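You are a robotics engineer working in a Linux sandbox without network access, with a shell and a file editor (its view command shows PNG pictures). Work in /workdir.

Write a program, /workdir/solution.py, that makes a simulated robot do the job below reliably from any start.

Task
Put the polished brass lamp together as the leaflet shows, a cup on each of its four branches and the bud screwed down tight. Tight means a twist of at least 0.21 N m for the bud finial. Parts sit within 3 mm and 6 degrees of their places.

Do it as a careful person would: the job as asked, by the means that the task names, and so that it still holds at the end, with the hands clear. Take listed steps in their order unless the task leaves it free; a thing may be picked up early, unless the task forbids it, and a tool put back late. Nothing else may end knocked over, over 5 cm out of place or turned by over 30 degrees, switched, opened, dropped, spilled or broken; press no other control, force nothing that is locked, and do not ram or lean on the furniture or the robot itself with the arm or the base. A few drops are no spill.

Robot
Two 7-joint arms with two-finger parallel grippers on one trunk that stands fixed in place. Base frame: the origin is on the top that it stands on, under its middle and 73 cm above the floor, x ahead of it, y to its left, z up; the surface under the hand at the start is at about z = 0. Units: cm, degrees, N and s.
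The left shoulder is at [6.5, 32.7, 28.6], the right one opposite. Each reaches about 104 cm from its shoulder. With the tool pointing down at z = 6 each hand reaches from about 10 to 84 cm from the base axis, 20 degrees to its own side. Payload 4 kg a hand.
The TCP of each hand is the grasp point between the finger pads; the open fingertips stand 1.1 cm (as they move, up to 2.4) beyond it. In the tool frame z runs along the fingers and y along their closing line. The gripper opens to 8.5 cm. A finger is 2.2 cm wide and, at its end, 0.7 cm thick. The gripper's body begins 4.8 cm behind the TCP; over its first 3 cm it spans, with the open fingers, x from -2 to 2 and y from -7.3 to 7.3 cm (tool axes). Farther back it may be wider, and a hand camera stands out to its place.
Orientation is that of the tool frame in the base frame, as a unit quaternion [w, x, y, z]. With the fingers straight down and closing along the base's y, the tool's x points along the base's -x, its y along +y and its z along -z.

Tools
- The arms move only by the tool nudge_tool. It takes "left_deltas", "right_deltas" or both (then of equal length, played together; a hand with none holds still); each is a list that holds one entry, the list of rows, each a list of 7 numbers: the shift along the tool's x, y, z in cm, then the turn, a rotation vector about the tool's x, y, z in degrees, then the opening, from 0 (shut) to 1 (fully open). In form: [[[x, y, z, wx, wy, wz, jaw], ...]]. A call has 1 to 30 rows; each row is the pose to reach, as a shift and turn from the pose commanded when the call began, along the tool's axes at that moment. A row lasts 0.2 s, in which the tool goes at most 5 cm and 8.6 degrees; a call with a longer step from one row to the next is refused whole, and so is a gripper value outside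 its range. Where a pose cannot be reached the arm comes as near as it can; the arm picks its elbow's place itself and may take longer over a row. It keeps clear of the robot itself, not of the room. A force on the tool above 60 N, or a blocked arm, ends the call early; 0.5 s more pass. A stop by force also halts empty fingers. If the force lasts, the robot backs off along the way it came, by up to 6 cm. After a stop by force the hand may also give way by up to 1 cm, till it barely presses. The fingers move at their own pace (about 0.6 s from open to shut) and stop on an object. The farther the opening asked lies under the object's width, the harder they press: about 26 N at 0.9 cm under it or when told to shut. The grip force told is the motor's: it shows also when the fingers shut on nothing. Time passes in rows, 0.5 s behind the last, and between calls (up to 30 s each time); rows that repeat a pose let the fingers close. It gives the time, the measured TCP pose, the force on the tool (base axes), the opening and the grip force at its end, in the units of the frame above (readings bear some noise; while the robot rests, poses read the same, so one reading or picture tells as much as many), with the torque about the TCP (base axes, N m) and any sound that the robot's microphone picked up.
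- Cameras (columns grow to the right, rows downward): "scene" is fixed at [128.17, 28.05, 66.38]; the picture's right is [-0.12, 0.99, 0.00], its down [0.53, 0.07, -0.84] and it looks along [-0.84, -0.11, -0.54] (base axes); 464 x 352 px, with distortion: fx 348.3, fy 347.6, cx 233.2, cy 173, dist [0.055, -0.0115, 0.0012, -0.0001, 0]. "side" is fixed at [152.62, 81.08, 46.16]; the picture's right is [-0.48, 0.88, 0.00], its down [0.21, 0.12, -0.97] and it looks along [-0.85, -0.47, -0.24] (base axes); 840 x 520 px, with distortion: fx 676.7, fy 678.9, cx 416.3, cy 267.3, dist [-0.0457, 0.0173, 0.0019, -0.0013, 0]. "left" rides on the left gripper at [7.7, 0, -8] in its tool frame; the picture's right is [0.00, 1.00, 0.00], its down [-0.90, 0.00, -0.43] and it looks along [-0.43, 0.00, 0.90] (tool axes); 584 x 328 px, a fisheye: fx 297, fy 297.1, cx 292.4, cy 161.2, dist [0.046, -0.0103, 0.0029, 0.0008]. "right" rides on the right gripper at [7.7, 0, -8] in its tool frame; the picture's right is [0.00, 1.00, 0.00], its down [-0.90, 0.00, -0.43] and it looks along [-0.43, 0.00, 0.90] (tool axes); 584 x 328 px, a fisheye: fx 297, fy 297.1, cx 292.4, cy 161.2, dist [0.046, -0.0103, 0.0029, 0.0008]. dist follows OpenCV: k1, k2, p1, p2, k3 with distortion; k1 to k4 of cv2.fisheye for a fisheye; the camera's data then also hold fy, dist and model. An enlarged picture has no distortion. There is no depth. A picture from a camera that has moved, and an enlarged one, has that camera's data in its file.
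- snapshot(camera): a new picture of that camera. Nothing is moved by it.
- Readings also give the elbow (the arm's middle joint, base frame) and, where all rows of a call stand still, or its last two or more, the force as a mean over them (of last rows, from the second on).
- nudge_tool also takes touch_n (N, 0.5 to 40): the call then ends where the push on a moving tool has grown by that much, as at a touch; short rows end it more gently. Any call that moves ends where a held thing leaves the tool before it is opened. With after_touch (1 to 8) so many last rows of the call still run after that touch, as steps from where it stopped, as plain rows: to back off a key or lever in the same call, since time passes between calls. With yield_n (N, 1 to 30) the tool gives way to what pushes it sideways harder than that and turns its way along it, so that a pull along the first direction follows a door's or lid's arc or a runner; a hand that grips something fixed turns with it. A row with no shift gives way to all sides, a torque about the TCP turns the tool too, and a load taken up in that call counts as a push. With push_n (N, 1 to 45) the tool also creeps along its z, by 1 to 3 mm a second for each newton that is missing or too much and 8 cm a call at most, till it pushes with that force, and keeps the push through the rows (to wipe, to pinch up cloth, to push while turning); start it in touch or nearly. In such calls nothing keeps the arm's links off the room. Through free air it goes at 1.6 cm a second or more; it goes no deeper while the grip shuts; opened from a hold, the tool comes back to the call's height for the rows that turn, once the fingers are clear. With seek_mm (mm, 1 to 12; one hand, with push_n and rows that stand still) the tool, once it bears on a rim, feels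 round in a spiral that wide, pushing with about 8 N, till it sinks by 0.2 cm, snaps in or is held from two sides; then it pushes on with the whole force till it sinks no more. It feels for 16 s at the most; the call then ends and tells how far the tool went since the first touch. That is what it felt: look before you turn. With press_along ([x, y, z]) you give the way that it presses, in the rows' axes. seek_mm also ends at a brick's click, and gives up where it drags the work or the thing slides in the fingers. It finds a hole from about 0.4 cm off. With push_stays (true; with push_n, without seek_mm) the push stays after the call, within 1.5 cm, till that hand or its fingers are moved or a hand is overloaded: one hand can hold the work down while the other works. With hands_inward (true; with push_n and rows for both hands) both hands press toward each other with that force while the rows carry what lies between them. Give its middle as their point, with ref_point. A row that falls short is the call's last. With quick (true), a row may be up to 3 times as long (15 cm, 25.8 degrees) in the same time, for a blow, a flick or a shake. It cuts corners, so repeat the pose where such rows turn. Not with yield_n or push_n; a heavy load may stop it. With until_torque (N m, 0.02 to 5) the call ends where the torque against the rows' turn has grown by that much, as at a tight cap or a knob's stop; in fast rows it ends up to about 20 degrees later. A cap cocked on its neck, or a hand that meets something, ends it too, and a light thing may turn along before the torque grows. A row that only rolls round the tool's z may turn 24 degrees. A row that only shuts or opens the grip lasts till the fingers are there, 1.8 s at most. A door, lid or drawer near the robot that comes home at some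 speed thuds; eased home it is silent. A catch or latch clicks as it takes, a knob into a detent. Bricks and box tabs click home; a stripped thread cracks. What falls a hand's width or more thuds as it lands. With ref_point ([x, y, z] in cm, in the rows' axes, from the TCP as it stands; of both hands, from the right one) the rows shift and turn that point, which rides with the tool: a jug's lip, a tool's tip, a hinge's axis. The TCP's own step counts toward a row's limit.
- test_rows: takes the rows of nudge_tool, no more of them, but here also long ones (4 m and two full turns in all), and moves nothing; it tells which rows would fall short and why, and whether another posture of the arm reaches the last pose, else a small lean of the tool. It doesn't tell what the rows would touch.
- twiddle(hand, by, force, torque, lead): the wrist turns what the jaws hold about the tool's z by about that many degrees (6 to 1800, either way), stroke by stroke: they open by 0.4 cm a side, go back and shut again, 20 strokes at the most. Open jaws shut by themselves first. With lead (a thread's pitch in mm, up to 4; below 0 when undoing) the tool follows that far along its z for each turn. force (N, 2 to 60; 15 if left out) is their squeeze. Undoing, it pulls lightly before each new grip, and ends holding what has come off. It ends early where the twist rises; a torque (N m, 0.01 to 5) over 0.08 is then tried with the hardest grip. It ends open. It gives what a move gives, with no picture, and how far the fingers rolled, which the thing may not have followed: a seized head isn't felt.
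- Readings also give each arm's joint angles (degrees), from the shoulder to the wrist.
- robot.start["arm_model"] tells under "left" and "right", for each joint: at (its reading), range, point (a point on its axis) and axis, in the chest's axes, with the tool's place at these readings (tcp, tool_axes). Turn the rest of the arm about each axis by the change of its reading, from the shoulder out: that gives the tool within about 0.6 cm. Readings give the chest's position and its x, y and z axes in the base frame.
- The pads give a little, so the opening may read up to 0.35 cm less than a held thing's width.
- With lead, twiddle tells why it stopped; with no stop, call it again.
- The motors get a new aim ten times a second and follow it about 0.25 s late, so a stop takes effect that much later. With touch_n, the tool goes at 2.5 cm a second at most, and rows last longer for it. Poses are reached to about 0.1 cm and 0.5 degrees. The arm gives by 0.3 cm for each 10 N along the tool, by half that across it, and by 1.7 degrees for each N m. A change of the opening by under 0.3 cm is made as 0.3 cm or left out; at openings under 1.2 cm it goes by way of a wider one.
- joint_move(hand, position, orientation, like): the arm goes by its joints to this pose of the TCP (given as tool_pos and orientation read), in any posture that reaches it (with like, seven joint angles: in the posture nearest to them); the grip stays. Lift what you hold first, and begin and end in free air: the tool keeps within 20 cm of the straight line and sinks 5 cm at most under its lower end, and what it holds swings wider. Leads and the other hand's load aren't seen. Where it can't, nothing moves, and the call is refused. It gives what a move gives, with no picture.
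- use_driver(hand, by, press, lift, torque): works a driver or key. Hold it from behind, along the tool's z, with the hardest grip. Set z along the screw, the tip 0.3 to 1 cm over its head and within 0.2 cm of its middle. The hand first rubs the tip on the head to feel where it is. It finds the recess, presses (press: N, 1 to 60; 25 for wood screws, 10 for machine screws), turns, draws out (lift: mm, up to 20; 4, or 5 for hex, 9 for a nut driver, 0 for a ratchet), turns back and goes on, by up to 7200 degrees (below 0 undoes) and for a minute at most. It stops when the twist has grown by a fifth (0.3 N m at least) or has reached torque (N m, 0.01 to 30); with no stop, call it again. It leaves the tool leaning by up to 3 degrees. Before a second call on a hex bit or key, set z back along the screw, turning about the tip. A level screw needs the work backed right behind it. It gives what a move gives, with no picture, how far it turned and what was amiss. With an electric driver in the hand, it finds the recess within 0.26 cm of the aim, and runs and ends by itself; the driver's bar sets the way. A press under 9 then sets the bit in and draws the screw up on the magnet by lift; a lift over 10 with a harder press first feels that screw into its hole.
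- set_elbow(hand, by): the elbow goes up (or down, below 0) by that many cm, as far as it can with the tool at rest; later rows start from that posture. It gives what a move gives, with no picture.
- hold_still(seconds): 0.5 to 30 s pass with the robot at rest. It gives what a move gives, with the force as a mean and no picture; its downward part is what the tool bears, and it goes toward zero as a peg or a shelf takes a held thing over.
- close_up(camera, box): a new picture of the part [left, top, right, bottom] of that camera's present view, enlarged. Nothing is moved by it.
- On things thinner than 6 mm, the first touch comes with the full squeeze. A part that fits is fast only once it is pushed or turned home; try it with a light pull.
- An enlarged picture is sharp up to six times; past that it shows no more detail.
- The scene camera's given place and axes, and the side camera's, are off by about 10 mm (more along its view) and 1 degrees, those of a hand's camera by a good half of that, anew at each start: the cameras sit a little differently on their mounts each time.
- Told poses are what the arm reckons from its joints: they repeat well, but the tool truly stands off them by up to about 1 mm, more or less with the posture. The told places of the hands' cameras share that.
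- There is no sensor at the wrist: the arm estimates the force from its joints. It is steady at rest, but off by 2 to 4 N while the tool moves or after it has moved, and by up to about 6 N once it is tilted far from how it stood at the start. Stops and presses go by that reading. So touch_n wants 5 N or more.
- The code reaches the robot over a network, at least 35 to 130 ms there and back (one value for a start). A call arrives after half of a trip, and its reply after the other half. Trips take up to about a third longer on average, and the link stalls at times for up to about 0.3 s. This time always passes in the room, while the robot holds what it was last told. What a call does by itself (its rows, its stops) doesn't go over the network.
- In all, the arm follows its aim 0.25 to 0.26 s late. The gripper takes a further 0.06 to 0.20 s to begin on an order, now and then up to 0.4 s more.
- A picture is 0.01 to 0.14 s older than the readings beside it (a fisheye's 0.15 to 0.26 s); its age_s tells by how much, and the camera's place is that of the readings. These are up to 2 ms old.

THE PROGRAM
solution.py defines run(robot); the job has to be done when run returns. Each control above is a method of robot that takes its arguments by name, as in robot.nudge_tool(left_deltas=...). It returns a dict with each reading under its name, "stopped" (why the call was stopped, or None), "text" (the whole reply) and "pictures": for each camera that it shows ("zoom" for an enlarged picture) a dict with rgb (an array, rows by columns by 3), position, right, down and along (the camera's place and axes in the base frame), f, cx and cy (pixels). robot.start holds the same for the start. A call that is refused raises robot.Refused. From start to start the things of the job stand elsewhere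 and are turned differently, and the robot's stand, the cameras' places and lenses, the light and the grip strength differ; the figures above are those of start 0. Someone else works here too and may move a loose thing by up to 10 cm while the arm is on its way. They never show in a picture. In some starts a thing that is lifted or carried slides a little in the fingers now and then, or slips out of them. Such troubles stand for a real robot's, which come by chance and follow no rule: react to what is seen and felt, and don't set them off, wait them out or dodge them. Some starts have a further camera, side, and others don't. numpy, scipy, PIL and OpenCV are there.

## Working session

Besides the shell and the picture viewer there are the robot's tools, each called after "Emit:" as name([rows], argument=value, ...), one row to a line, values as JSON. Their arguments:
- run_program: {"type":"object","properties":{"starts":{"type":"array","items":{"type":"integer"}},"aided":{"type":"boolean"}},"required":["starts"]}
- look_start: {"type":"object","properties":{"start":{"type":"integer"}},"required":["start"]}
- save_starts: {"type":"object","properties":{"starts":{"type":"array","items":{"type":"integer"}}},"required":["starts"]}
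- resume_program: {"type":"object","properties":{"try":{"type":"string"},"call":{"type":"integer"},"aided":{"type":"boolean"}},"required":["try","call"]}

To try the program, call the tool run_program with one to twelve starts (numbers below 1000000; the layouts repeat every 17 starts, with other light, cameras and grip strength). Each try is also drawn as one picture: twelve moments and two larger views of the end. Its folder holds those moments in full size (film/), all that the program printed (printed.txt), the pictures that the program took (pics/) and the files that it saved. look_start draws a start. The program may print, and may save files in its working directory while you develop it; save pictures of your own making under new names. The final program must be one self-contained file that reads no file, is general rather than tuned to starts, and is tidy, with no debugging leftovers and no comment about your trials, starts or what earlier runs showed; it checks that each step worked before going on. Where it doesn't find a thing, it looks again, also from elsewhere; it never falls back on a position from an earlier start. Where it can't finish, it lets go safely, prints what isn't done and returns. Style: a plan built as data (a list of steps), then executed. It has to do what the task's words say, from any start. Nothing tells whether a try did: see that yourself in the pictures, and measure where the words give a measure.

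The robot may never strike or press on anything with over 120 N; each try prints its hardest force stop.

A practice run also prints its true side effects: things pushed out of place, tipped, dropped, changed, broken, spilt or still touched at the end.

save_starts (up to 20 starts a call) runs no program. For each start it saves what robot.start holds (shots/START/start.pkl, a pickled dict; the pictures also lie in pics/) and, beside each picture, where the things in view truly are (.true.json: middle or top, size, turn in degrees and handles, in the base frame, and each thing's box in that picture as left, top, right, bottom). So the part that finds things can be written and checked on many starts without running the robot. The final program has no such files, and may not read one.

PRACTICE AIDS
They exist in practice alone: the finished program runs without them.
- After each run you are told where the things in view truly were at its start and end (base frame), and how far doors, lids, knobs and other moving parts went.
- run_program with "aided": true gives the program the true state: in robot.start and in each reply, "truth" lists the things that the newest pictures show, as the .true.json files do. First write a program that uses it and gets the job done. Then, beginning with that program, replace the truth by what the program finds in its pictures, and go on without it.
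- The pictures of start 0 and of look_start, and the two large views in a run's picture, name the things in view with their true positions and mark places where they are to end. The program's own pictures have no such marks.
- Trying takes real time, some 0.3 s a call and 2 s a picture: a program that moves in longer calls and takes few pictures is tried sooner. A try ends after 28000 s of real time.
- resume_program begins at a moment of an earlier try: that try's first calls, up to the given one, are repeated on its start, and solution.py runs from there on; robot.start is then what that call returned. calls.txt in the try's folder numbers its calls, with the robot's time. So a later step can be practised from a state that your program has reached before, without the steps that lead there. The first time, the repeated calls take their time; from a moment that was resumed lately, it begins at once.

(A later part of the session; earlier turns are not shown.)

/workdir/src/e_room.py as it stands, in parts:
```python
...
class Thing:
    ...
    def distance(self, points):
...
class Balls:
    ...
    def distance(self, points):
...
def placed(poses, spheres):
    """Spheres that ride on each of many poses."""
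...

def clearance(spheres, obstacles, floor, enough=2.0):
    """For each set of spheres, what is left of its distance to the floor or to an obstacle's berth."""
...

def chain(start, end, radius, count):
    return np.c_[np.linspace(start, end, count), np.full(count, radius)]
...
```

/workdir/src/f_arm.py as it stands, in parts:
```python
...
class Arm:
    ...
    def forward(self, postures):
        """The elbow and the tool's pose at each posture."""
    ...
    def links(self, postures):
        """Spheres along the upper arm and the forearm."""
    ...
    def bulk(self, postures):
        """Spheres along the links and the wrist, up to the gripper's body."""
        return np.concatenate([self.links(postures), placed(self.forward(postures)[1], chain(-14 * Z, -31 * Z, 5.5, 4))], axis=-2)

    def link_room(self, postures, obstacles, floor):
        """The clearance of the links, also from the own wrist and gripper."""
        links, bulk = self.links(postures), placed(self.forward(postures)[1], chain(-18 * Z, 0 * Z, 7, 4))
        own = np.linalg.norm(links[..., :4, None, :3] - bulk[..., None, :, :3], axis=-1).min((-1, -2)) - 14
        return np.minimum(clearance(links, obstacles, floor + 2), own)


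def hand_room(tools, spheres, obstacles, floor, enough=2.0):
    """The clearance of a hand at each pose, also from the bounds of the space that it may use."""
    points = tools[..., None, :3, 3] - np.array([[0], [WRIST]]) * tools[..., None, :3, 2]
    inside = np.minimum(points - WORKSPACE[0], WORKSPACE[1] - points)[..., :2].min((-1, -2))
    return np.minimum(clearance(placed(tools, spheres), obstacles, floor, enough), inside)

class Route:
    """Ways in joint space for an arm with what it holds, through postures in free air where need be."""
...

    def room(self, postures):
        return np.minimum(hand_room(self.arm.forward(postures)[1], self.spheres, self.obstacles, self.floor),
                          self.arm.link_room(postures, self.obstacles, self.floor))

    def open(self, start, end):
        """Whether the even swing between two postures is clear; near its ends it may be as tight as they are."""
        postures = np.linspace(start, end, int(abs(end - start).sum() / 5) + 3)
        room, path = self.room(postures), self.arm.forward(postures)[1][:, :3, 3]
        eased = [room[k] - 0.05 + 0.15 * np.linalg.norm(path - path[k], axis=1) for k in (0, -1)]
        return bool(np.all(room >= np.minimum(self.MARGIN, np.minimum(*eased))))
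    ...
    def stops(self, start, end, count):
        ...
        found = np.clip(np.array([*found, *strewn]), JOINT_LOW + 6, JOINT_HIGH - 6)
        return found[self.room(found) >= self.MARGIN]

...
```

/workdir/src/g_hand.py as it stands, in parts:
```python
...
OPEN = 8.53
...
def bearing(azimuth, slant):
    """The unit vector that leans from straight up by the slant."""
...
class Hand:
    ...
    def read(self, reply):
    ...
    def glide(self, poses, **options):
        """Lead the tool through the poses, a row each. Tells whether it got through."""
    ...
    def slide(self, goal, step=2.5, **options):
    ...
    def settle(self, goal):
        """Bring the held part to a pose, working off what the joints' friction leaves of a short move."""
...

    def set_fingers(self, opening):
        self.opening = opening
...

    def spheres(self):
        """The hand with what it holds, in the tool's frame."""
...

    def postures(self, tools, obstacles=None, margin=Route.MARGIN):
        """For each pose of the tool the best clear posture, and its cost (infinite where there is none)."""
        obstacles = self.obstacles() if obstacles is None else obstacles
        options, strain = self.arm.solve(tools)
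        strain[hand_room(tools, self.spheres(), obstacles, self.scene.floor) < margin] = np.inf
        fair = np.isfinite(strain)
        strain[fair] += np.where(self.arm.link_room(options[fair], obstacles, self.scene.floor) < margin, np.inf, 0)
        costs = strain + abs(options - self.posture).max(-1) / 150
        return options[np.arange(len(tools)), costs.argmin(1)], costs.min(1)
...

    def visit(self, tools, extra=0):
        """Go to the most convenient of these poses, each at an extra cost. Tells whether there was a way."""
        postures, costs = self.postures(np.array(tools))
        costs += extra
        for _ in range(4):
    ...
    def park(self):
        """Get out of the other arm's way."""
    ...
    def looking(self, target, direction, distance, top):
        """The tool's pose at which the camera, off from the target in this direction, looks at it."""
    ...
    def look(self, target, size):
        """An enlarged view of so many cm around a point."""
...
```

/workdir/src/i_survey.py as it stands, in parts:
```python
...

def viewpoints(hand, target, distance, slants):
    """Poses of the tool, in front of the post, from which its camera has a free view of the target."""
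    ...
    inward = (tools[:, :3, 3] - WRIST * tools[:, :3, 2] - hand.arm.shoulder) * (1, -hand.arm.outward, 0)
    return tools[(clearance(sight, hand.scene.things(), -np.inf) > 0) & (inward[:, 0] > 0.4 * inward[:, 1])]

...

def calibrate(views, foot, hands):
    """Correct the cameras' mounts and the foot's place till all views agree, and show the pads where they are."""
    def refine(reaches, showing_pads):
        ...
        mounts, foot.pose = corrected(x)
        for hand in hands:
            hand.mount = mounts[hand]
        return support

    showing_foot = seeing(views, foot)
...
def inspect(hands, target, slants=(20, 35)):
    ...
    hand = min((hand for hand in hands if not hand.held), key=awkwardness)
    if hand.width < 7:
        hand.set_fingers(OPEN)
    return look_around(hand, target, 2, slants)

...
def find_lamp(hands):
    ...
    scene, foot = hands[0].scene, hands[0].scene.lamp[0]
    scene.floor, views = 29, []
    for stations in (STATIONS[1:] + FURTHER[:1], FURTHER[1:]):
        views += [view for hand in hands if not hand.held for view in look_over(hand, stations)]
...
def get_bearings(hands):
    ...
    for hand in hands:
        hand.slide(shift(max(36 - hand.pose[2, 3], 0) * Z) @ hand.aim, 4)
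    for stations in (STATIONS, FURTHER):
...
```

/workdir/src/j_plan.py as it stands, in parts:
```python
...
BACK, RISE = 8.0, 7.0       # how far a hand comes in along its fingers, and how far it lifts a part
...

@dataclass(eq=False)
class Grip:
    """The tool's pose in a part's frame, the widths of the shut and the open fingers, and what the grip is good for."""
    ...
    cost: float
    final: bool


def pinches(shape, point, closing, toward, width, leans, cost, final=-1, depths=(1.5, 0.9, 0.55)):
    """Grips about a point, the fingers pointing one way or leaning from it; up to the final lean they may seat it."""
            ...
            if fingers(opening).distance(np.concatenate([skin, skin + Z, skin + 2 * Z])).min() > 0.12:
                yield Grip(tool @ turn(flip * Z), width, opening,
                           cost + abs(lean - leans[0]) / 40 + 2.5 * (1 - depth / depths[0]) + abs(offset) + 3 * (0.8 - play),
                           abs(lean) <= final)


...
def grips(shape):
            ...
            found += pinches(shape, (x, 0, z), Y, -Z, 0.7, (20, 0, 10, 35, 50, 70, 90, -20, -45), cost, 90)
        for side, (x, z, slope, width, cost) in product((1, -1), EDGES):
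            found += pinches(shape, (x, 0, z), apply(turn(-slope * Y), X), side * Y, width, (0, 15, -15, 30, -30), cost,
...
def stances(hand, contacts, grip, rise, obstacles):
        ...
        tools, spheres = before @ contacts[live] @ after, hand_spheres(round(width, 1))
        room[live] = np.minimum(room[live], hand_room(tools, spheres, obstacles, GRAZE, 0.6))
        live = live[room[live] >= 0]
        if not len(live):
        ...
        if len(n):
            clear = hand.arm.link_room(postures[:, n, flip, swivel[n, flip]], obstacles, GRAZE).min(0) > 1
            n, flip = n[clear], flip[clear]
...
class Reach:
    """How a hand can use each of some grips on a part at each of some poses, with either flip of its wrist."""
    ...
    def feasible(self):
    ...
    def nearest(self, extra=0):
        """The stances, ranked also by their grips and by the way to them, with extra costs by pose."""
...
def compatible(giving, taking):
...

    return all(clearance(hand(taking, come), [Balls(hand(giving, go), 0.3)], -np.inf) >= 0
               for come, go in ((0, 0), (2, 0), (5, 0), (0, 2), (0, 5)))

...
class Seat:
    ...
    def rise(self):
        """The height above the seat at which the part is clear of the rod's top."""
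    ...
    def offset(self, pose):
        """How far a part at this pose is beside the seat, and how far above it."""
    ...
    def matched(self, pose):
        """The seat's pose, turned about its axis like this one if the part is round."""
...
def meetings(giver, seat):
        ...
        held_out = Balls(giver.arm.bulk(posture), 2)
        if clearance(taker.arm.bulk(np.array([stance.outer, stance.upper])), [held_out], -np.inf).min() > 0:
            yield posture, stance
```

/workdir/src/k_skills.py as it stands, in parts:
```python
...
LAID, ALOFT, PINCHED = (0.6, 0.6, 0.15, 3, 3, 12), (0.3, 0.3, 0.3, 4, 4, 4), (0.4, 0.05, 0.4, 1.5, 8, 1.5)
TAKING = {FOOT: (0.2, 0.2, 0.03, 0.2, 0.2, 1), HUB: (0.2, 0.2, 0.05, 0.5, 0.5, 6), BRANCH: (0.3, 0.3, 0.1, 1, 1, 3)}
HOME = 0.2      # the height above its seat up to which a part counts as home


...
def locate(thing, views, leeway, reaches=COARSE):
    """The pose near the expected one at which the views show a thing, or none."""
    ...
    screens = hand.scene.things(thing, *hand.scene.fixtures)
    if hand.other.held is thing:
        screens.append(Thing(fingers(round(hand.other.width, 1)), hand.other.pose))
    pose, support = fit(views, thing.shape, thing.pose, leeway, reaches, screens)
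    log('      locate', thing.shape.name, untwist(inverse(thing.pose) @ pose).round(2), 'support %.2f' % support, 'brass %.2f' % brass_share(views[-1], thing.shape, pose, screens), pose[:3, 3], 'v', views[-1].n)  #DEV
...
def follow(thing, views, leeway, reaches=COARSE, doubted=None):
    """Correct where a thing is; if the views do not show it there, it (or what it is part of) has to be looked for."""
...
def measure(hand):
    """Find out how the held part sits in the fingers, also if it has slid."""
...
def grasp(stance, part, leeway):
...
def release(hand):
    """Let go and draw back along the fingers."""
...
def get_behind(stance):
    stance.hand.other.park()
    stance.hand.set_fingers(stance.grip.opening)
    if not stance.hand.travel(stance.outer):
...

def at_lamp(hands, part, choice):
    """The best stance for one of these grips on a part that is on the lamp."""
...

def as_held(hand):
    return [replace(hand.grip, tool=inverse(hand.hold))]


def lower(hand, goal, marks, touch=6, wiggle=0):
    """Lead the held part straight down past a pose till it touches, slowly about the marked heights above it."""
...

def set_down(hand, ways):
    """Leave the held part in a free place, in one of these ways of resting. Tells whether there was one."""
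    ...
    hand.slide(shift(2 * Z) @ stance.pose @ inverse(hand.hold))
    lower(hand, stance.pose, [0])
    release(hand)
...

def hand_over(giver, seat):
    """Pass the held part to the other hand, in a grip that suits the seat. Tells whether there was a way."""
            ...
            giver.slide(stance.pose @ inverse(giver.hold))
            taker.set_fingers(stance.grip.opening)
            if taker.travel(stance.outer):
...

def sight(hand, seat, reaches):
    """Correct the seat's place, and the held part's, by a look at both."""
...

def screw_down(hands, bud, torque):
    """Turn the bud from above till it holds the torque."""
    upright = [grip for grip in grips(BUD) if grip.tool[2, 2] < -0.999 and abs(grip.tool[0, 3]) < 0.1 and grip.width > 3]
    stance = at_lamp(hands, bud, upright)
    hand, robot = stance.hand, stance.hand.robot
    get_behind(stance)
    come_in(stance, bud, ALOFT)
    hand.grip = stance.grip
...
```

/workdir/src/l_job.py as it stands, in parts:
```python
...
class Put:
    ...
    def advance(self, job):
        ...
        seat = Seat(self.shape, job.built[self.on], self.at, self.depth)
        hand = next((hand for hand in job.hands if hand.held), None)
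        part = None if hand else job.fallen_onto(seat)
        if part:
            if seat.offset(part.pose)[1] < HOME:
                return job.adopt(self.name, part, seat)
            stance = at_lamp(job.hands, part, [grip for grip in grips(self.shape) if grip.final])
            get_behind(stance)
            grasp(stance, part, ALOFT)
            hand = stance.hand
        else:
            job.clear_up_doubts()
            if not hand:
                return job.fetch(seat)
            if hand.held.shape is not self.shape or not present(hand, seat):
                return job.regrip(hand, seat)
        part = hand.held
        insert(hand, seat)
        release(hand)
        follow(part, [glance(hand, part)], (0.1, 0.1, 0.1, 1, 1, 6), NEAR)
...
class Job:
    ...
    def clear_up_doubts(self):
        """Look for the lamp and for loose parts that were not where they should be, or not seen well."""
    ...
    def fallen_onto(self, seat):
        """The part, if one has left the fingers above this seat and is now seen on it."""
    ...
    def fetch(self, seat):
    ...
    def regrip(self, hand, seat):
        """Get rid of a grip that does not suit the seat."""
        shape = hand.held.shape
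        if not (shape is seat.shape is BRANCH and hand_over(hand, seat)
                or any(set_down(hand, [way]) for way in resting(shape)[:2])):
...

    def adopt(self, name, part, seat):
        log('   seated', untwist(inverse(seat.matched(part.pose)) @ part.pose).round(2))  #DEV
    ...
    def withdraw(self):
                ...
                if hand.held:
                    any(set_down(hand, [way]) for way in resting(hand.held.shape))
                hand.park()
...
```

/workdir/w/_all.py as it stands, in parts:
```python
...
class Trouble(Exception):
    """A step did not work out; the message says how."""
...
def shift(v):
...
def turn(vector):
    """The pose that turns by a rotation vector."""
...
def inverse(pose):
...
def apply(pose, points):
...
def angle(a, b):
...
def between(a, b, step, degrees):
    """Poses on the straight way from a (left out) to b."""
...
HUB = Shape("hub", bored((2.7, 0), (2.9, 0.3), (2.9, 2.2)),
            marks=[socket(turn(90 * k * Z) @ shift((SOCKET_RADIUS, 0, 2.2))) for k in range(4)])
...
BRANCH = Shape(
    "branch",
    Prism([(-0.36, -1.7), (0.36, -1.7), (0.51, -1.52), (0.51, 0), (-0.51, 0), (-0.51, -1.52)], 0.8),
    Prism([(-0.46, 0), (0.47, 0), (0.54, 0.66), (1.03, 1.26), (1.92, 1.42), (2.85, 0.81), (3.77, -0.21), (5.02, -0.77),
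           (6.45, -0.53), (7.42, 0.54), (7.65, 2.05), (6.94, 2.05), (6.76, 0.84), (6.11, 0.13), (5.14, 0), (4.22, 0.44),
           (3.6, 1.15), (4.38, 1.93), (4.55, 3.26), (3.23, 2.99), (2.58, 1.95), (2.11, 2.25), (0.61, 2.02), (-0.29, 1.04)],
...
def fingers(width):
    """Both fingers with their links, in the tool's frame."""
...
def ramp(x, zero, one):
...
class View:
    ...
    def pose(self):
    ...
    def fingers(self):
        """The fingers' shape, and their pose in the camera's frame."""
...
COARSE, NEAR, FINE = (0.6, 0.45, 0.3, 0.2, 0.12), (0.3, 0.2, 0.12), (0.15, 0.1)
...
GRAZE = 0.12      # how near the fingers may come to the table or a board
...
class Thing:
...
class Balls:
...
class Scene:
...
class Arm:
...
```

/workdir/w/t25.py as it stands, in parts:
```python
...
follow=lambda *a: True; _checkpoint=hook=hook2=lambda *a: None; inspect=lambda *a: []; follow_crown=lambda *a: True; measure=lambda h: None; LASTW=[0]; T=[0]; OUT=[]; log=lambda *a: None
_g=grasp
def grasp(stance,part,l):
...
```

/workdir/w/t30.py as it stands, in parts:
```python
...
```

```bash
cd /workdir; cat >> w/t30.py <<'E'
for nm,tool in (('nominal',g.tool),('held',inverse(L.hold))):
  for h in (L,R):
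    c=seat.pose@tool
    for lab,T,w in (('contact',c,g.opening),('back',c@shift(-8*Z),g.opening),('up',shift(seat.rise*Z)@c,g.width)):
        print(nm,h.side,lab,[(t.shape.name,round(float(hand_room(T,hand_spheres(w),[t],GRAZE)),2)) for t in h.scene.things(L.held) if hand_room(T,hand_spheres(w),[t],GRAZE)<1.5], np.round(np.sort(h.arm.solve(T[None])[1][0])[:3],1))
E
OMP_NUM_THREADS=1 python w/t30.py | tail -12
```

```text
nominal left contact [('foot', 0.19)] [0.  0.5 0.5]
nominal left back [('foot', 1.08)] [0.  0.5 0.5]
nominal left up [] [0.  0.5 0.5]
nominal right contact [('foot', 0.19)] [0.1 0.5 0.7]
nominal right back [('foot', 1.08)] [0.  0.5 0.6]
nominal right up [] [0.  0.5 0.6]
held left contact [('foot', -0.01), ('hub', 1.47)] [0.  0.5 0.5]
held left back [('foot', 0.83)] [0.  0.5 0.5]
held left up [] [0.  0.5 0.5]
held right contact [('foot', -0.01), ('hub', 1.47)] [0.1 0.5 0.7]
held right back [('foot', 0.83)] [0.  0.5 0.7]
held right up [] [0.  0.5 0.6]
```

```bash
cd /workdir; cp -r src w/src_ctx5; python - <<'E'
import re
def sub(f,a,b,n=1):
    s=open(f).read(); assert s.count(a)>=1,(f,a); 
    if n==1: assert s.count(a)==1,(f,a,s.count(a))
    open(f,'w').write(s.replace(a,b))
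f='src/e_room.py'; s=open(f).read()
i=s.index('def clearance('); j=s.index('def chain(')
s=s[:i]+'''def gaps(spheres, obstacles, floor, enough=2.0):
    """For the floor and for each obstacle's berth, what is left of its distance to each set of spheres."""
    flat, count = spheres.reshape(-1, 4), spheres.shape[-2]
    table = np.full((1 + len(obstacles), len(flat) // count), float(enough))
    table[0] = np.minimum((flat[:, 2] - flat[:, 3]).reshape(-1, count).min(1) - floor, enough)
    reach = flat[:, 3] + enough
    lows, highs = (flat[:, :3].T - reach).copy(), (flat[:, :3].T + reach).copy()
    for row, obstacle in zip(table[1:], obstacles):
        low, high = obstacle.bounds + obstacle.berth * np.array([[-1], [1]])
        near = np.flatnonzero((lows[0] < high[0]) & (highs[0] > low[0]) & (lows[1] < high[1]) & (highs[1] > low[1])
                              & (lows[2] < high[2]) & (highs[2] > low[2]))
        if len(near):
            np.minimum.at(row, near // count, obstacle.distance(flat[near, :3]) - flat[near, 3] - obstacle.berth)
    return table.reshape(len(table), *spheres.shape[:-2])


def clearance(spheres, obstacles, floor=-np.inf):
    return gaps(spheres, obstacles, floor).min(0)


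'''+s[j:]
open(f,'w').write(s)
f='src/f_arm.py'
sub(f,'''    def link_room(self, postures, obstacles, floor):
        """The clearance of the links, also from the own wrist and gripper."""''','''    def link_gaps(self, postures, obstacles, floor):
        """The gaps between the links and the floor, each obstacle, and the own wrist and gripper."""''')
sub(f,'''        return np.minimum(clearance(links, obstacles, floor + 2), own)''','''        return np.concatenate([gaps(links, obstacles, floor + 2), [own]])''')
sub(f,'''def hand_room(tools, spheres, obstacles, floor, enough=2.0):
    """The clearance of a hand at each pose, also from the bounds of the space that it may use."""''','''def hand_gaps(tools, spheres, obstacles, floor, enough=2.0):
    """The gaps between a hand at each pose and the floor, each obstacle, and the bounds of its workspace."""''')
sub(f,'''    return np.minimum(clearance(placed(tools, spheres), obstacles, floor, enough), inside)''','''    return np.concatenate([gaps(placed(tools, spheres), obstacles, floor, enough), [inside]])''')
sub(f,'''    def room(self, postures):
        return np.minimum(hand_room(self.arm.forward(postures)[1], self.spheres, self.obstacles, self.floor),
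                          self.arm.link_room(postures, self.obstacles, self.floor))
''','''    def gaps(self, postures):
        return np.concatenate([hand_gaps(self.arm.forward(postures)[1], self.spheres, self.obstacles, self.floor),
                               self.arm.link_gaps(postures, self.obstacles, self.floor)])
''')
sub(f,'''        """Whether the even swing between two postures is clear; near its ends it may be as tight as they are."""''','''        """Whether the even swing between two postures is clear; near its ends each gap may be as tight as there."""''')
sub(f,'''        room, path = self.room(postures), self.arm.forward(postures)[1][:, :3, 3]
        eased = [room[k] - 0.05''','''        room, path = self.gaps(postures), self.arm.forward(postures)[1][:, :3, 3]
        eased = [room[:, k, None] - 0.05''')
sub(f,'found[self.room(found) >= self.MARGIN]','found[self.gaps(found).min(0) >= self.MARGIN]')
sub(f,'''        return np.concatenate([self.links(postures), placed(self.forward(postures)[1], chain(-14 * Z, -31 * Z, 5.5, 4))], axis=-2)''','''        wrists = placed(self.forward(postures)[1], chain(-14 * Z, -31 * Z, 5.5, 4))
        return np.concatenate([self.links(postures), wrists], axis=-2)''')
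f='src/g_hand.py'
sub(f,'''        strain[hand_room(tools, self.spheres(), obstacles, self.scene.floor) < margin] = np.inf
        fair = np.isfinite(strain)
        strain[fair] += np.where(self.arm.link_room(options[fair], obstacles, self.scene.floor) < margin, np.inf, 0)
''','''        strain[hand_gaps(tools, self.spheres(), obstacles, self.scene.floor).min(0) < Route.MARGIN] = np.inf
        fair = np.isfinite(strain)
        clear = self.arm.link_gaps(options[fair], obstacles, self.scene.floor).min(0) >= Route.MARGIN
        strain[fair] += np.where(clear, 0, np.inf)
''')
sub(f,'''    def postures(self, tools, obstacles=None, margin=Route.MARGIN):
        """For each pose of the tool the best clear posture, and its cost (infinite where there is none)."""
        obstacles = self.obstacles() if obstacles is None else obstacles
''','''    def postures(self, tools, obstacles):
        """For each pose of the tool the best clear posture, and its cost (infinite where there is none)."""
''')
sub(f,'''    def visit(self, tools, extra=0):
        """Go to the most convenient of these poses, each at an extra cost. Tells whether there was a way."""
        postures, costs = self.postures(np.array(tools))
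''','''    def visit(self, tools, extra=0, avoid=()):
        """Go to the most convenient of these poses, each at an extra cost. Tells whether there was a way."""
        if not len(tools):
            return False
        postures, costs = self.postures(np.array(tools), [*self.obstacles(), *avoid])
''')
sub(f,'''    def set_fingers(self, opening):''','''    def rise(self, height):
        """Go straight up till the tool is at this height, as far as nothing known is in the way."""
        poses = between(self.aim, shift(max(height - self.aim[2, 3], 0) * Z) @ self.aim, 2.5, 5)
        room = clearance(placed(np.array([self.aim, *poses]), self.spheres()), self.obstacles())
        self.glide(list(takewhile(lambda _, free=iter(room[1:] >= min(room[0], 0) - 0.05): next(free), poses)))

    def set_fingers(self, opening):''')
f='src/j_plan.py'
sub(f,'hand_room(tools, spheres, obstacles, GRAZE, 0.6))','hand_gaps(tools, spheres, obstacles, GRAZE, 0.6).min(0))')
sub(f,'live = live[room[live] >= 0]','live = live[room[live] >= -grip.slack]')
sub(f,'hand.arm.link_room(postures[:, n, flip, swivel[n, flip]], obstacles, GRAZE).min(0) > 1','hand.arm.link_gaps(postures[:, n, flip, swivel[n, flip]], obstacles, GRAZE).min((0, 1)) > 1')
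sub(f,'''    final: bool
''','''    final: bool
    slack: float = 0.0      # how far it may cut into the berths of things
''')
sub(f,', -np.inf) >= 0\n',') >= 0\n')
sub(f,'[held_out], -np.inf)','[held_out])')
sub('src/i_survey.py','hand.scene.things(), -np.inf)','hand.scene.things())')
E
grep -n "hand_room\|link_room\|postures(" src/*.py | grep -v explib
```

```text
src/g_hand.py:100:    def postures(self, tools, obstacles):
src/g_hand.py:138:        postures, costs = self.postures(np.array(tools), [*self.obstacles(), *avoid])
src/i_survey.py:74:        costs = hand.postures(viewpoints(hand, target, 31, slants), [*hand.scene.things(), hand.other.parked()])[1]
src/j_plan.py:259:    postures, costs = giver.postures(tools, scene.things(giver.held))
```

```bash
cd /workdir; cat > w/ed.py <<'E'
def sub(f,a,b,n=1):
    f='/workdir/src/'+f; s=open(f).read(); assert s.count(a)>=1,(f,a)
    if n==1: assert s.count(a)==1,(f,a,s.count(a))
    open(f,'w').write(s.replace(a,b))
def cut(f,a,b,new):
    "replace from the start of a up to the start of b (or the end)"
    f='/workdir/src/'+f; s=open(f).read(); i=s.index(a); j=s.index(b,i+1) if b else len(s)
    open(f,'w').write(s[:i]+new+s[j:])
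E
python - <<'E'
exec(open('/workdir/w/ed.py').read())
cut('g_hand.py','    def rise(','    def set_fingers','''    def rise(self, height):
        """Go straight up to this height, if nothing known is in the way."""
        poses = between(self.aim, shift(max(height - self.aim[2, 3], 0) * Z) @ self.aim, 2.5, 5)
        room = clearance(placed(np.array([self.aim, *poses]), self.spheres()), self.obstacles())
        if room.min() >= min(room[0], 0) - 0.05:
            self.glide(poses)

''')
cut('i_survey.py','def viewpoints(','def calibrate','''def viewpoints(hand, target, slants, screens=()):
    """Poses of the tool, in front of the post, from which its camera has a free view of the target."""
    tools = np.array([hand.looking(target, bearing(azimuth, slant), 31, bearing(azimuth + roll, 90) + 0.1 * Z)
                      for azimuth, slant, roll in product(range(0, 360, 20), slants, (90, 135, 180, 225, 270))])
    rays = np.linspace((tools @ hand.camera)[:, :3, 3], target, 16, axis=1)
    rays = np.concatenate([rays, np.full((len(tools), 16, 1), 2)], axis=-1)
    inward = (tools[:, :3, 3] - WRIST * tools[:, :3, 2] - hand.arm.shoulder) * (1, -hand.arm.outward, 0)
    return tools[(clearance(rays[:, :11], hand.scene.things()) > 0) & (clearance(rays[:, :13], screens) > 0)
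                 & (inward[:, 0] > 0.4 * inward[:, 1])]


def circle(hand, target, tools, spread, rolling=False, avoid=()):
    """Go to one of these viewpoints after another, their sides (and rolls) as unlike as the arm allows."""
    rays, likeness = target - (tools @ hand.camera)[:, :3, 3], np.zeros(len(tools))
    while hand.visit(tools, likeness, avoid):
        likeness += 6 * ramp(angle(rays, target - (hand.pose @ hand.camera)[:3, 3]), spread, spread / 3)
        likeness += 4 * rolling * ramp(angle(tools[:, :3, 0], hand.pose[:3, 0]), 70, 0)
        yield hand


def look_around(hand, target, count, slants=(25, 45)):
    hand.other.park()
    places = circle(hand, target, viewpoints(hand, target, slants), 45, rolling=count > 2)
    return [hand.look(target, 30) for _ in islice(places, count)]


''')
sub('i_survey.py','viewpoints(hand, target, 31, slants), [','viewpoints(hand, target, slants), [')
sub('i_survey.py','''    scene.floor, views = 29, []
''','''    for hand in hands:
        hand.rise(36)
    scene.floor, views = 29, []
''')
sub('i_survey.py','hand.slide(shift(max(36 - hand.pose[2, 3], 0) * Z) @ hand.aim, 4)','hand.rise(36)')
sub('j_plan.py','''                yield Grip(tool @ turn(flip * Z), width, opening,
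                           cost + abs(lean - leans[0]) / 40 + 2.5 * (1 - depth / depths[0]) + abs(offset) + 3 * (0.8 - play),
                           abs(lean) <= final)
''','''                camera_below = (tool @ turn(flip * Z))[2, 0] < -0.4 and abs(lean) <= final
                drawbacks = (abs(lean - leans[0]) / 40 + 2.5 * (1 - depth / depths[0]) + abs(offset) + 3 * (0.8 - play)
                             + 1.5 * camera_below)
                yield Grip(tool @ turn(flip * Z), width, opening, cost + drawbacks, abs(lean) <= final)
''')
sub('j_plan.py','''        for side, (x, z, slope''','''        found += pinches(shape, (5.3, 0, -0.2), Y, -Z, 0.7, (0, 20, -20, 45, -45, 70, -70), 1, depths=(0.9,))
        for side, (x, z, slope''')
sub('k_skills.py','return [replace(hand.grip, tool=inverse(hand.hold))]','return [replace(hand.grip, tool=inverse(hand.hold), slack=0.1)]')
cut('k_skills.py','def lower(','def set_down','''def lower(hand, level, marks, touch=6, wiggle=0):
    """Lead the held part straight down past a level till it touches, slowly about the marked heights above it."""
    start, poses = hand.aim @ hand.hold, []
    height = start[2, 3] - level
    while height > -0.8:
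        height -= 0.1 if any(-0.9 < height - mark < 0.6 for mark in marks) else 0.45
        sway = turn(wiggle * bearing(60 * len(poses), 90))
        poses.append(shift((level + height - start[2, 3]) * Z) @ start @ sway @ inverse(hand.hold))
    hand.glide(poses, touch_n=touch)


''')
sub('k_skills.py','lower(hand, stance.pose, [0])','lower(hand, stance.pose[2, 3], [0])')
cut('k_skills.py','def sight(','def screw_down','''def onlookers(stance, seat):
    """The hands that watch a part go onto its seat, each in its place: the free one from two sides, or the holder."""
    hand, watcher = stance.hand, stance.hand.other
    tools = np.array([stance.contact @ shift(-BACK * Z), *(shift(up * Z) @ stance.contact for up in range(0, 18, 4))])
    claimed = Balls(np.concatenate([*placed(tools, hand_spheres(stance.grip.opening)), hand.arm.links(stance.outer)]), 3)
    hovering = Balls(placed(shift((seat.depth + HOVER) * Z) @ stance.contact, hand_spheres(stance.grip.opening)), 0)
    target = apply(seat.pose, min(seat.depth + 1, 12) * Z)
    watcher.set_fingers(OPEN)
    yield from islice(circle(watcher, target, viewpoints(watcher, target, (58, 72), [hovering]), 70, avoid=[claimed]), 2)
    yield hand


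def whole_lamp(hand):
    return hand.look(apply(hand.scene.lamp[0].pose, 12 * Z), 28)


def register(views, base):
    """Correct the pose of views from one place so that they show a thing of the lamp where it is reckoned to be."""
    seen = locate(base, views, ASKEW, NEAR)
    for view in views if seen is not None else []:
        view.told = base.pose @ inverse(seen) @ view.told
    return views


def line_up(stance, seat):
    """Bring the held part down to just above its seat and see exactly how the two stand. Gives the last onlooker."""
    hand, part, foot, eyes = stance.hand, stance.hand.held, stance.hand.scene.lamp[0], onlookers(stance, seat)
    measure(hand)
    eye = next(eyes)
    sights = [[whole_lamp(eye)]]
    follow(foot, sights[0], FLAT, WIDE[2:] + NEAR)
    follow(seat.base, sights[0], TAKING[seat.base.shape], COARSE, foot)
    if not Reach(hand, [seat.matched(part.pose)], as_held(hand), seat.rise).feasible():
        raise Trouble(f"the {part.shape.name} or the lamp has shifted")
    hand.slide(shift((seat.depth + HOVER) * Z) @ seat.matched(part.pose) @ inverse(hand.hold))
    measure(hand)
    sights[0].append(eye.look(part.pose[:3, 3], 12))
    for eye in islice(eyes, 1):
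        sights.append([whole_lamp(eye), eye.look(part.pose[:3, 3], 12)])
    follow(seat.base, sum(sights, []), TAKING[seat.base.shape], NEAR, foot)
    pose = locate(part, [view for views in sights for view in register(views, seat.base)], ALOFT)
    if pose is not None:
        part.pose, hand.hold = pose, inverse(hand.pose) @ pose
    return eye


def is_home(part, seat, eye):
    """Whether an onlooker, or else the hand that holds it, sees the part down on its seat."""
    pose = locate(part, register([whole_lamp(eye)], seat.base), SLIDING)
    if pose is None and eye.other.held:
        measure(eye.other)
        pose = part.pose
    log('      home?', pose is not None and np.round(seat.offset(pose), 2))  #DEV
    return pose is not None and seat.offset(pose)[0] < 0.35 and -0.4 < seat.offset(pose)[1] < HOME


def insert(hand, seat, eye):
    """Lower the held part home from above its seat, feeling for the way in if it stands on the rim."""
    part, goal = hand.held, seat.matched(hand.held.pose)

    def height():
        return seat.offset(part.pose)[1]

    for aside in (0 * X, *(0.2 * bearing(azimuth, 90) for azimuth in (0, 180, 60, 240, 120, 300))):
        hand.settle(shift(aside + (seat.depth + 0.7) * Z) @ goal)
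        lower(hand, goal[2, 3], [seat.depth, 0])
        log('      short %.2f' % height())  #DEV
        if height() < seat.depth - 0.3:
            break
    else:
        raise Trouble(f"the {part.shape.name} did not find its way in")
    for touch, wiggle in ((12, 0), (12, 1), (16, 1.5)):
        if height() < 0.5 and is_home(part, seat, eye):
            return
        lower(hand, goal[2, 3], [height(), 0], touch, wiggle)
        log('      pushed %.2f' % height())  #DEV
    if not is_home(part, seat, eye):
        raise Trouble(f"the {part.shape.name} did not go home")


def put_on(hand, seat):
    """Put the held part on its seat and let go. Tells whether the grip allows it."""
    part, foot, seating = hand.held, hand.scene.lamp[0], seat.reach(hand, as_held(hand))
    square_to_post = np.cos(4 * np.radians(angle(seating.poses[:, :3, 0], foot.pose[:3, 3] * (1, 1, 0)))) + 1
    hand.other.park()
    stance = hand.reach(seating.nearest(3 * square_to_post * (part.shape is HUB)), "upper")
    if not stance:
        return False
    try:
        eye = line_up(stance, seat)
        insert(hand, seat, eye)
    except Trouble:
        hand.slide(shift((seat.rise - seat.offset(part.pose)[1]) * Z) @ hand.aim if hand.held
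                   else hand.aim @ shift(-BACK * Z), 0.5)
        raise
    release(hand)
    part.pose = seat.matched(part.pose)
    part.sure = is_home(part, seat, eye)
    hand.other.park()
    if not part.sure:
        raise Trouble(f"the {part.shape.name} is not seen on its seat")
    return True


''')
sub('k_skills.py','''HOME = 0.2      # the height above its seat up to which a part counts as home
''','''ASKEW, SLIDING = (0.2, 0.2, 0.2, 0.4, 0.4, 0.4), (0.06, 0.06, 0.4, 1, 1, 2)      # of a view; of a part on its seat
HOVER = 1.8     # how high a part is held over the mouth of its seat while it is lined up
HOME = 0.2      # the height above its seat up to which a part counts as home
''')
sub('k_skills.py','''    if hand.other.held is thing:
        screens.append(Thing(fingers(round(hand.other.width, 1)), hand.other.pose))
''','''    screens.append(Thing(fingers(round(hand.other.width, 1)), hand.other.pose))
''')
cut('l_job.py','''        hand = next((hand for hand in job.hands if hand.held), None)''','@dataclass\nclass Tighten','''        hand = next((hand for hand in job.hands if hand.held), None)
        part = hand.held if hand else job.fallen_onto(seat)
        if hand or not part:
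            job.clear_up_doubts()
            if not hand:
                return job.fetch(seat)
            if part.shape is not self.shape or not put_on(hand, seat):
                return job.regrip(hand, seat)
        elif seat.offset(part.pose)[1] > HOME:
            stance = at_lamp(job.hands, part, [grip for grip in grips(self.shape) if grip.final])
            get_behind(stance)
            grasp(stance, part, ALOFT)
            stance.hand.slide(shift(seat.rise * Z) @ stance.hand.aim, 0.5)
            return False
        return job.adopt(self.name, part, seat)


''')
cut('l_job.py','''        shape = hand.held.shape
        if not (shape is''','    def adopt','''        if not (hand.held.shape is seat.shape is BRANCH and hand_over(hand, seat)):
            put_away(hand)

''')
sub('l_job.py','any(set_down(hand, [way]) for way in resting(hand.held.shape))','put_away(hand)')
sub('k_skills.py','''def hand_over(''','''def put_away(hand):
    """Leave the held part on the table, resting as steadily as the grip allows."""
    shape = hand.held.shape
    if not any(set_down(hand, [way]) for way in resting(shape)[:3]):
        raise Trouble(f"there is no place for the {shape.name}")


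def hand_over(''')
E
grep -n "^def _\|_pp" src/*.py | head -3; sed -n '/^def put_on/,/^def screw/p' src/k_skills.py | head -5
```

```text
src/i_survey.py:136:        log('      lamp support %.2f' % support, _pp(pose))  #DEV
src/l_job.py:125:        log('   take', stance.hand.side, _pp(part.pose), 'lean %.0f' % angle(stance.grip.tool[:3, 2], -Z), 'w', stance.grip.width, 'cost %.1f' % stance.cost, 'tool', stance.contact[:3, 2])  #DEV
def put_on(hand, seat):
    """Put the held part on its seat and let go. Tells whether the grip allows it."""
    part, foot, seating = hand.held, hand.scene.lamp[0], seat.reach(hand, as_held(hand))
    square_to_post = np.cos(4 * np.radians(angle(seating.poses[:, :3, 0], foot.pose[:3, 3] * (1, 1, 0)))) + 1
    hand.other.park()
```

```bash
cd /workdir; python - <<'E'
exec(open('/workdir/w/ed.py').read())
cut('l_job.py','''        hand = next((hand for hand in job.hands if hand.held), None)''','@dataclass\nclass Tighten','''        for hand in job.hands:
            if part := hand.held:
                job.clear_up_doubts()
                if part.shape is self.shape and put_on(hand, seat):
                    return job.adopt(self.name, part, seat)
                return job.regrip(hand, seat)
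        if part := job.fallen_onto(seat):
            if seat.offset(part.pose)[1] < HOME:
                return job.adopt(self.name, part, seat)
            return take_off(job.hands, part, seat)
        job.clear_up_doubts()
        return job.fetch(seat)


''')
cut('k_skills.py','def at_lamp(','def as_held','''def at_lamp(hands, part, choice, rise):
    """Get behind a part that is on the lamp, for one of these grips. Gives the stance."""
    options = [stance for hand in hands
               for stance in islice(Reach(hand, alike(part.shape, part.pose), choice, rise, part).nearest(), 1)]
    if not options:
        raise Trouble(f"the {part.shape.name} cannot be gripped on the lamp")
    stance = min(options, key=lambda stance: stance.cost)
    get_behind(stance)
    return stance


def take_off(hands, part, seat):
    """Lift a part that has stuck above its seat off the lamp again."""
    rise = seat.rise - seat.offset(part.pose)[1]
    stance = at_lamp(hands, part, [grip for grip in grips(part.shape) if grip.final], rise)
    grasp(stance, part, ALOFT)
    stance.hand.slide(shift(rise * Z) @ stance.hand.aim, 0.5)


''')
sub('k_skills.py','''    stance = at_lamp(hands, bud, upright)
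    hand, robot = stance.hand, stance.hand.robot
    get_behind(stance)
''','''    stance = at_lamp(hands, bud, upright, 0)
    hand, robot = stance.hand, stance.hand.robot
''')
sub('k_skills.py','''    target = apply(seat.pose, min(seat.depth + 1, 12) * Z)
    watcher.set_fingers(OPEN)
''','''    target = apply(seat.pose, (seat.depth + HOVER) * Z)
    watcher.prepare(OPEN)
''')
sub('k_skills.py','stance.hand.set_fingers(stance.grip.opening)','stance.hand.prepare(stance.grip.opening)')
sub('k_skills.py','taker.set_fingers(stance.grip.opening)','taker.prepare(stance.grip.opening)')
sub('i_survey.py','''    if hand.width < 7:
        hand.set_fingers(OPEN)
''','''    hand.prepare(OPEN)
''')
sub('g_hand.py','''    def spheres(self):''','''    def prepare(self, opening):
        """Set the empty fingers, after going home if there is no room for that here."""
        if opening > self.opening and clearance(placed(self.pose, hand_spheres(opening)), self.obstacles(), GRAZE) < 0.3:
            self.park()
        if opening != self.opening:
            self.set_fingers(opening)

    def spheres(self):''')
s=open('w/t25.py').read()
s=s.replace("_g=grasp","""locate=lambda t,*a: t.pose; register=lambda v,b: v; _on=onlookers
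def onlookers(stance,seat):
    for e in _on(stance,seat):
        if e is stance.hand: OUT.append('SELF')
        yield e
_g=grasp""")
open('w/t25.py','w').write(s)
E
export OMP_NUM_THREADS=1; (python w/t25.py 0 1 2 3 4 5 > w/o1.txt 2>&1 &  python w/t25.py 7 8 9 10 13 14 > w/o2.txt 2>&1; wait); cat w/o1.txt w/o2.txt | cut -c1-620
```

```text
0 cpu 47 robot 636 | sto l60/4.2(2) | hub l40/5.8(3) | bra l20/0.7(3) | bra l0/0.7(5) | bra l75/1.0(11) r10/0.7(3) | bra l90/4.8(12) r35/0.7(5) | sli l30/2.6(1) | dis l0/2.2(3) | bud l70/3.0(7) | tig | cup l0/4.3(0) | cup l15/4.3(1) | cup l0/4.3(1) | cup l0/4.3(4)
1 cpu 35 robot 686 | sto r60/4.2(2) | hub l40/5.8(4) | bra l20/0.7(5) | bra r87/4.1(11) l0/0.7(4) | bra l113/5.2(14) r10/0.7(4) | bra l90/4.8(14) r50/0.7(5) | sli l30/2.6(2) | dis r15/2.2(3) | bud l90/3.0(7) | tig | cup l0/4.3(1) | cup l15/4.3(1) | cup l15/4.3(1) | cup l90/4.3(8)
2 cpu 33 robot 638 | sto r60/4.2(3) | hub l40/5.8(3) | bra l90/1.0(11) r0/0.7(3) SELF | bra l90/1.0(11) r20/0.7(3) | bra r90/1.0(11) l20/0.7(3) | bra r105/1.8(16) l20/0.7(3) | sli l80/2.6(8) | dis l0/2.2(3) | bud l90/3.0(7) | tig | cup l0/4.3(1) SELF | cup l15/4.3(1) | cup l0/4.3(1) | cup r30/4.3(4)
3 cpu 39 robot 646 | sto l60/4.2(2) | hub r40/5.8(4) | bra l90/1.0(11) r20/0.7(3) | bra r90/5.2(12) l20/0.7(3) | bra l20/0.7(12) r35/0.7(6) | bra l90/1.0(12) r0/0.7(4) | sli l30/2.6(1) | dis l0/2.2(3) | bud l0/3.0(2) | tig | cup l15/4.3(1) | cup l0/4.3(1) | cup l0/4.3(1) | cup l0/4.3(1)
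4 cpu 31 robot 595 | sto r60/4.2(2) | hub l40/5.8(4) | bra r20/0.7(2) | bra r90/1.0(11) l10/0.7(3) | bra r90/1.0(11) l0/0.7(3) SELF | bra l90/4.8(11) r35/0.7(5) | sli l30/2.6(1) | dis r0/2.2(3) | bud r70/3.0(7) | tig | cup r15/4.3(2) | cup l30/4.3(2) | cup l30/4.3(2) | cup r15/4.3(2)
5 cpu 19 robot 421 | sto l60/4.2(2) SELF | hub l40/5.8(4) | bra r20/0.7(2) | bra r20/0.7(5) | bra l90/4.8(11) r35/0.7(5) | bra r90/1.0(11) l20/0.7(3) | sli l105/2.6(29) l70/2.6(7) | dis r0/2.2(3) | bud TROUBLE no bud can be gripped TROUBLE no bud can be gripped TROUBLE no bud can be gripped TROUBLE no bud can be gripped TROUBLE no bud can be gripped TROUBLE no bud can be gripped TROUBLE no bud can be gripped FAILED
7 cpu 51 robot 618 | sto l50/4.2(2) SELF | hub l40/5.8(4) | bra r20/0.7(3) | bra r90/1.0(11) l20/0.7(3) | bra r79/5.2(12) l20/0.7(3) | bra l90/1.0(14) r20/0.7(2) | sli l30/2.6(1) | dis r0/2.2(3) | bud r60/3.0(6) | tig | cup l15/4.3(1) | cup l0/4.3(1) | cup l0/4.3(1) | cup l15/4.3(1)
8 cpu 36 robot 666 | sto r60/4.2(2) | hub l40/5.8(4) | bra r20/0.7(2) | bra l10/0.7(3) | bra r90/1.0(12) l0/0.7(4) SELF | bra r79/5.2(12) NOWAY l10/0.7(4) | sli l30/2.6(1) | dis r0/2.2(3) | bud r90/3.0(6) | tig | cup r15/4.3(2) | cup r15/4.3(2) | cup l30/4.3(2) | cup l90/4.3(8)
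9 cpu 28 robot 670 | sto l60/4.2(2) | hub l40/5.8(3) | bra l10/0.7(7) | bra r105/1.0(10) l20/0.7(2) | bra l90/4.8(11) r35/0.7(4) | bra r101/5.2(14) l20/0.7(3) | sli l30/2.6(1) | dis r0/2.2(3) | bud r70/3.0(6) | tig | cup l15/4.3(1) | cup l15/4.3(1) | cup l70/4.3(5) | cup l90/4.3(7)
10 cpu 26 robot 635 | sto l60/4.2(2) | hub l40/5.8(4) | bra r20/0.7(2) | bra l0/0.7(3) | bra r90/1.0(11) l0/0.7(3) SELF | bra r75/1.0(11) l20/0.7(3) | sli r30/2.6(2) | dis r0/2.2(3) | bud r60/3.0(6) | tig | cup r15/4.3(2) | cup r15/4.3(2) | cup l30/4.3(2) | cup l90/4.3(8)
13 cpu 36 robot 679 | sto l50/4.2(3) SELF | hub r40/5.8(4) | bra r90/4.8(11) l35/0.7(4) | bra l101/5.2(12) r10/0.7(3) | bra r101/5.2(13) l20/0.7(2) | bra l67/5.2(15) r10/0.7(3) | sli l30/2.6(1) | dis l0/2.2(3) | bud r90/3.0(7) | tig | cup l0/4.3(0) | cup l0/4.3(1) | cup l0/4.3(1) | cup l45/4.3(5)
14 cpu 48 robot 748 | sto r50/4.2(3) | hub r40/5.8(4) | bra l90/1.0(12) r10/0.7(3) | bra l90/1.0(11) r0/0.7(4) | bra l20/0.7(11) r35/0.7(6) | bra NOWAY TROUBLE the right arm has no way to its grip l79/5.2(12) r10/0.7(3) | sli l30/2.6(1) | dis l0/2.2(3) | bud l70/3.0(7) | tig | cup r15/4.3(1) | cup l0/4.3(1) | cup l0/4.3(1) | cup l15/4.3(1)
```

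```bash
cd /workdir; python - <<'E'
exec(open('/workdir/w/ed.py').read())
sub('k_skills.py','''    for eye in islice(eyes, 1):
        sights.append([whole_lamp(eye), eye.look(part.pose[:3, 3], 12)])
''','''    sights += [[whole_lamp(second), second.look(part.pose[:3, 3], 12)] for second in islice(eyes, 1)]
''')
sub('k_skills.py','Gives the last onlooker.','Gives an onlooker.')
s=open('w/t25.py').read()
s=s.replace("_g=grasp","""_ci=circle
def circle(hand,target,tools,spread,rolling=False,avoid=()):
    c=hand.postures(tools,[*hand.obstacles(),*avoid])[1] if len(tools) else np.zeros(0); eyes=[]
    for h in _ci(hand,target,tools,spread,rolling,avoid):
        eyes.append(target-(h.pose@h.camera)[:3,3])
        if len(eyes)==2: OUT.append('v%d/%d:%.0f'%(np.isfinite(c).sum(),len(tools),angle(*eyes)))
        yield h
    OUT.append('v%d/%d'%(np.isfinite(c).sum(),len(tools)))
_g=grasp""")
open('w/t25.py','w').write(s)
E
export OMP_NUM_THREADS=1; (python w/t25.py 2 4 5 > w/o1.txt 2>&1 &  python w/t25.py 7 8 10 13 > w/o2.txt 2>&1; wait); cat w/o1.txt w/o2.txt | sed -E 's/TROUBLE no bud can be gripped//g; s/\/[0-9.]+\([0-9]+\)//g' | cut -c1-620
```

```text
2 cpu 44 robot 638 | sto r60 v10/55:39 | hub l40 v12/44:0 | bra l90 r0 v0/50 SELF | bra l90 r20 v13/95:0 | bra r90 l20 v9/66:57 | bra r105 l20 v9/58:0 | sli l80 v30/58:55 | dis l0 v20/76:55 | bud l90 v30/53:55 | tig | cup l0 v0/43 SELF | cup l15 v13/27:0 | cup l0 v26/61:55 | cup r30 v4/95:57
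4 cpu 31 robot 595 | sto r60 v2/7:0 | hub l40 v5/31:94 | bra r20 v8/60:0 | bra r90 l10 v25/95:39 | bra r90 l0 v0/50 SELF | bra l90 r35 v10/35:0 | sli l30 v29/86:57 | dis r0 v20/75:55 | bud r70 v7/55:0 | tig | cup r15 v11/45:72 | cup l30 v16/30:0 | cup l30 v31/66:55 | cup r15 v11/57:0
5 cpu 21 robot 421 | sto l60 v0/3 SELF | hub l40 v13/38:39 | bra r20 v23/67:39 | bra r20 v22/78:38 | bra l90 r35 v34/60:55 | bra r90 l20 v20/49:57 | sli l105 l70 v20/33:55 | dis r0 v26/75:55 | bud        FAILED
7 cpu 46 robot 618 | sto l50 v0/12 SELF | hub l40 v2/23:89 | bra r20 v25/65:39 | bra r90 l20 v23/75:55 | bra r79 l20 v2/40:72 | bra l90 r20 v5/37:0 | sli l30 v14/72:38 | dis r0 v25/72:55 | bud r60 v10/22:0 | tig | cup l15 v3/20:0 | cup l0 v3/19:0 | cup l0 v26/60:39 | cup l15 v5/50:0
8 cpu 36 robot 666 | sto r60 v8/18:0 | hub l40 v29/53:50 | bra r20 v9/61:72 | bra l10 v24/95:39 | bra r90 l0 v0/50 SELF | bra r79 NOWAY l10 v28/59:55 | sli l30 v30/88:50 | dis r0 v31/72:55 | bud r90 v30/48:55 | tig | cup r15 v10/48:0 | cup r15 v12/27:0 | cup l30 v35/71:55 | cup l90 v28/43:66
10 cpu 25 robot 635 | sto l60 v10/13:0 | hub l40 v27/53:50 | bra r20 v9/61:72 | bra l0 v24/95:39 | bra r90 l0 v0/50 SELF | bra r75 l20 v27/58:55 | sli r30 v20/78:57 | dis r0 v20/78:57 | bud r60 v7/55:0 | tig | cup r15 v10/48:0 | cup r15 v12/27:0 | cup l30 v33/70:55 | cup l90 v29/43:55
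13 cpu 37 robot 679 | sto l50 v0/62 SELF | hub r40 v4/60:0 | bra r90 l35 v28/70:55 | bra l101 r10 v17/85:39 | bra r101 l20 v13/78:0 | bra l67 r10 v24/65:55 | sli l30 v22/95:66 | dis l0 v21/90:55 | bud r90 v28/55:55 | tig | cup l0 v1/56:0 | cup l0 v6/41:55 | cup l0 v10/50:72 | cup l45 v23/60:55
```

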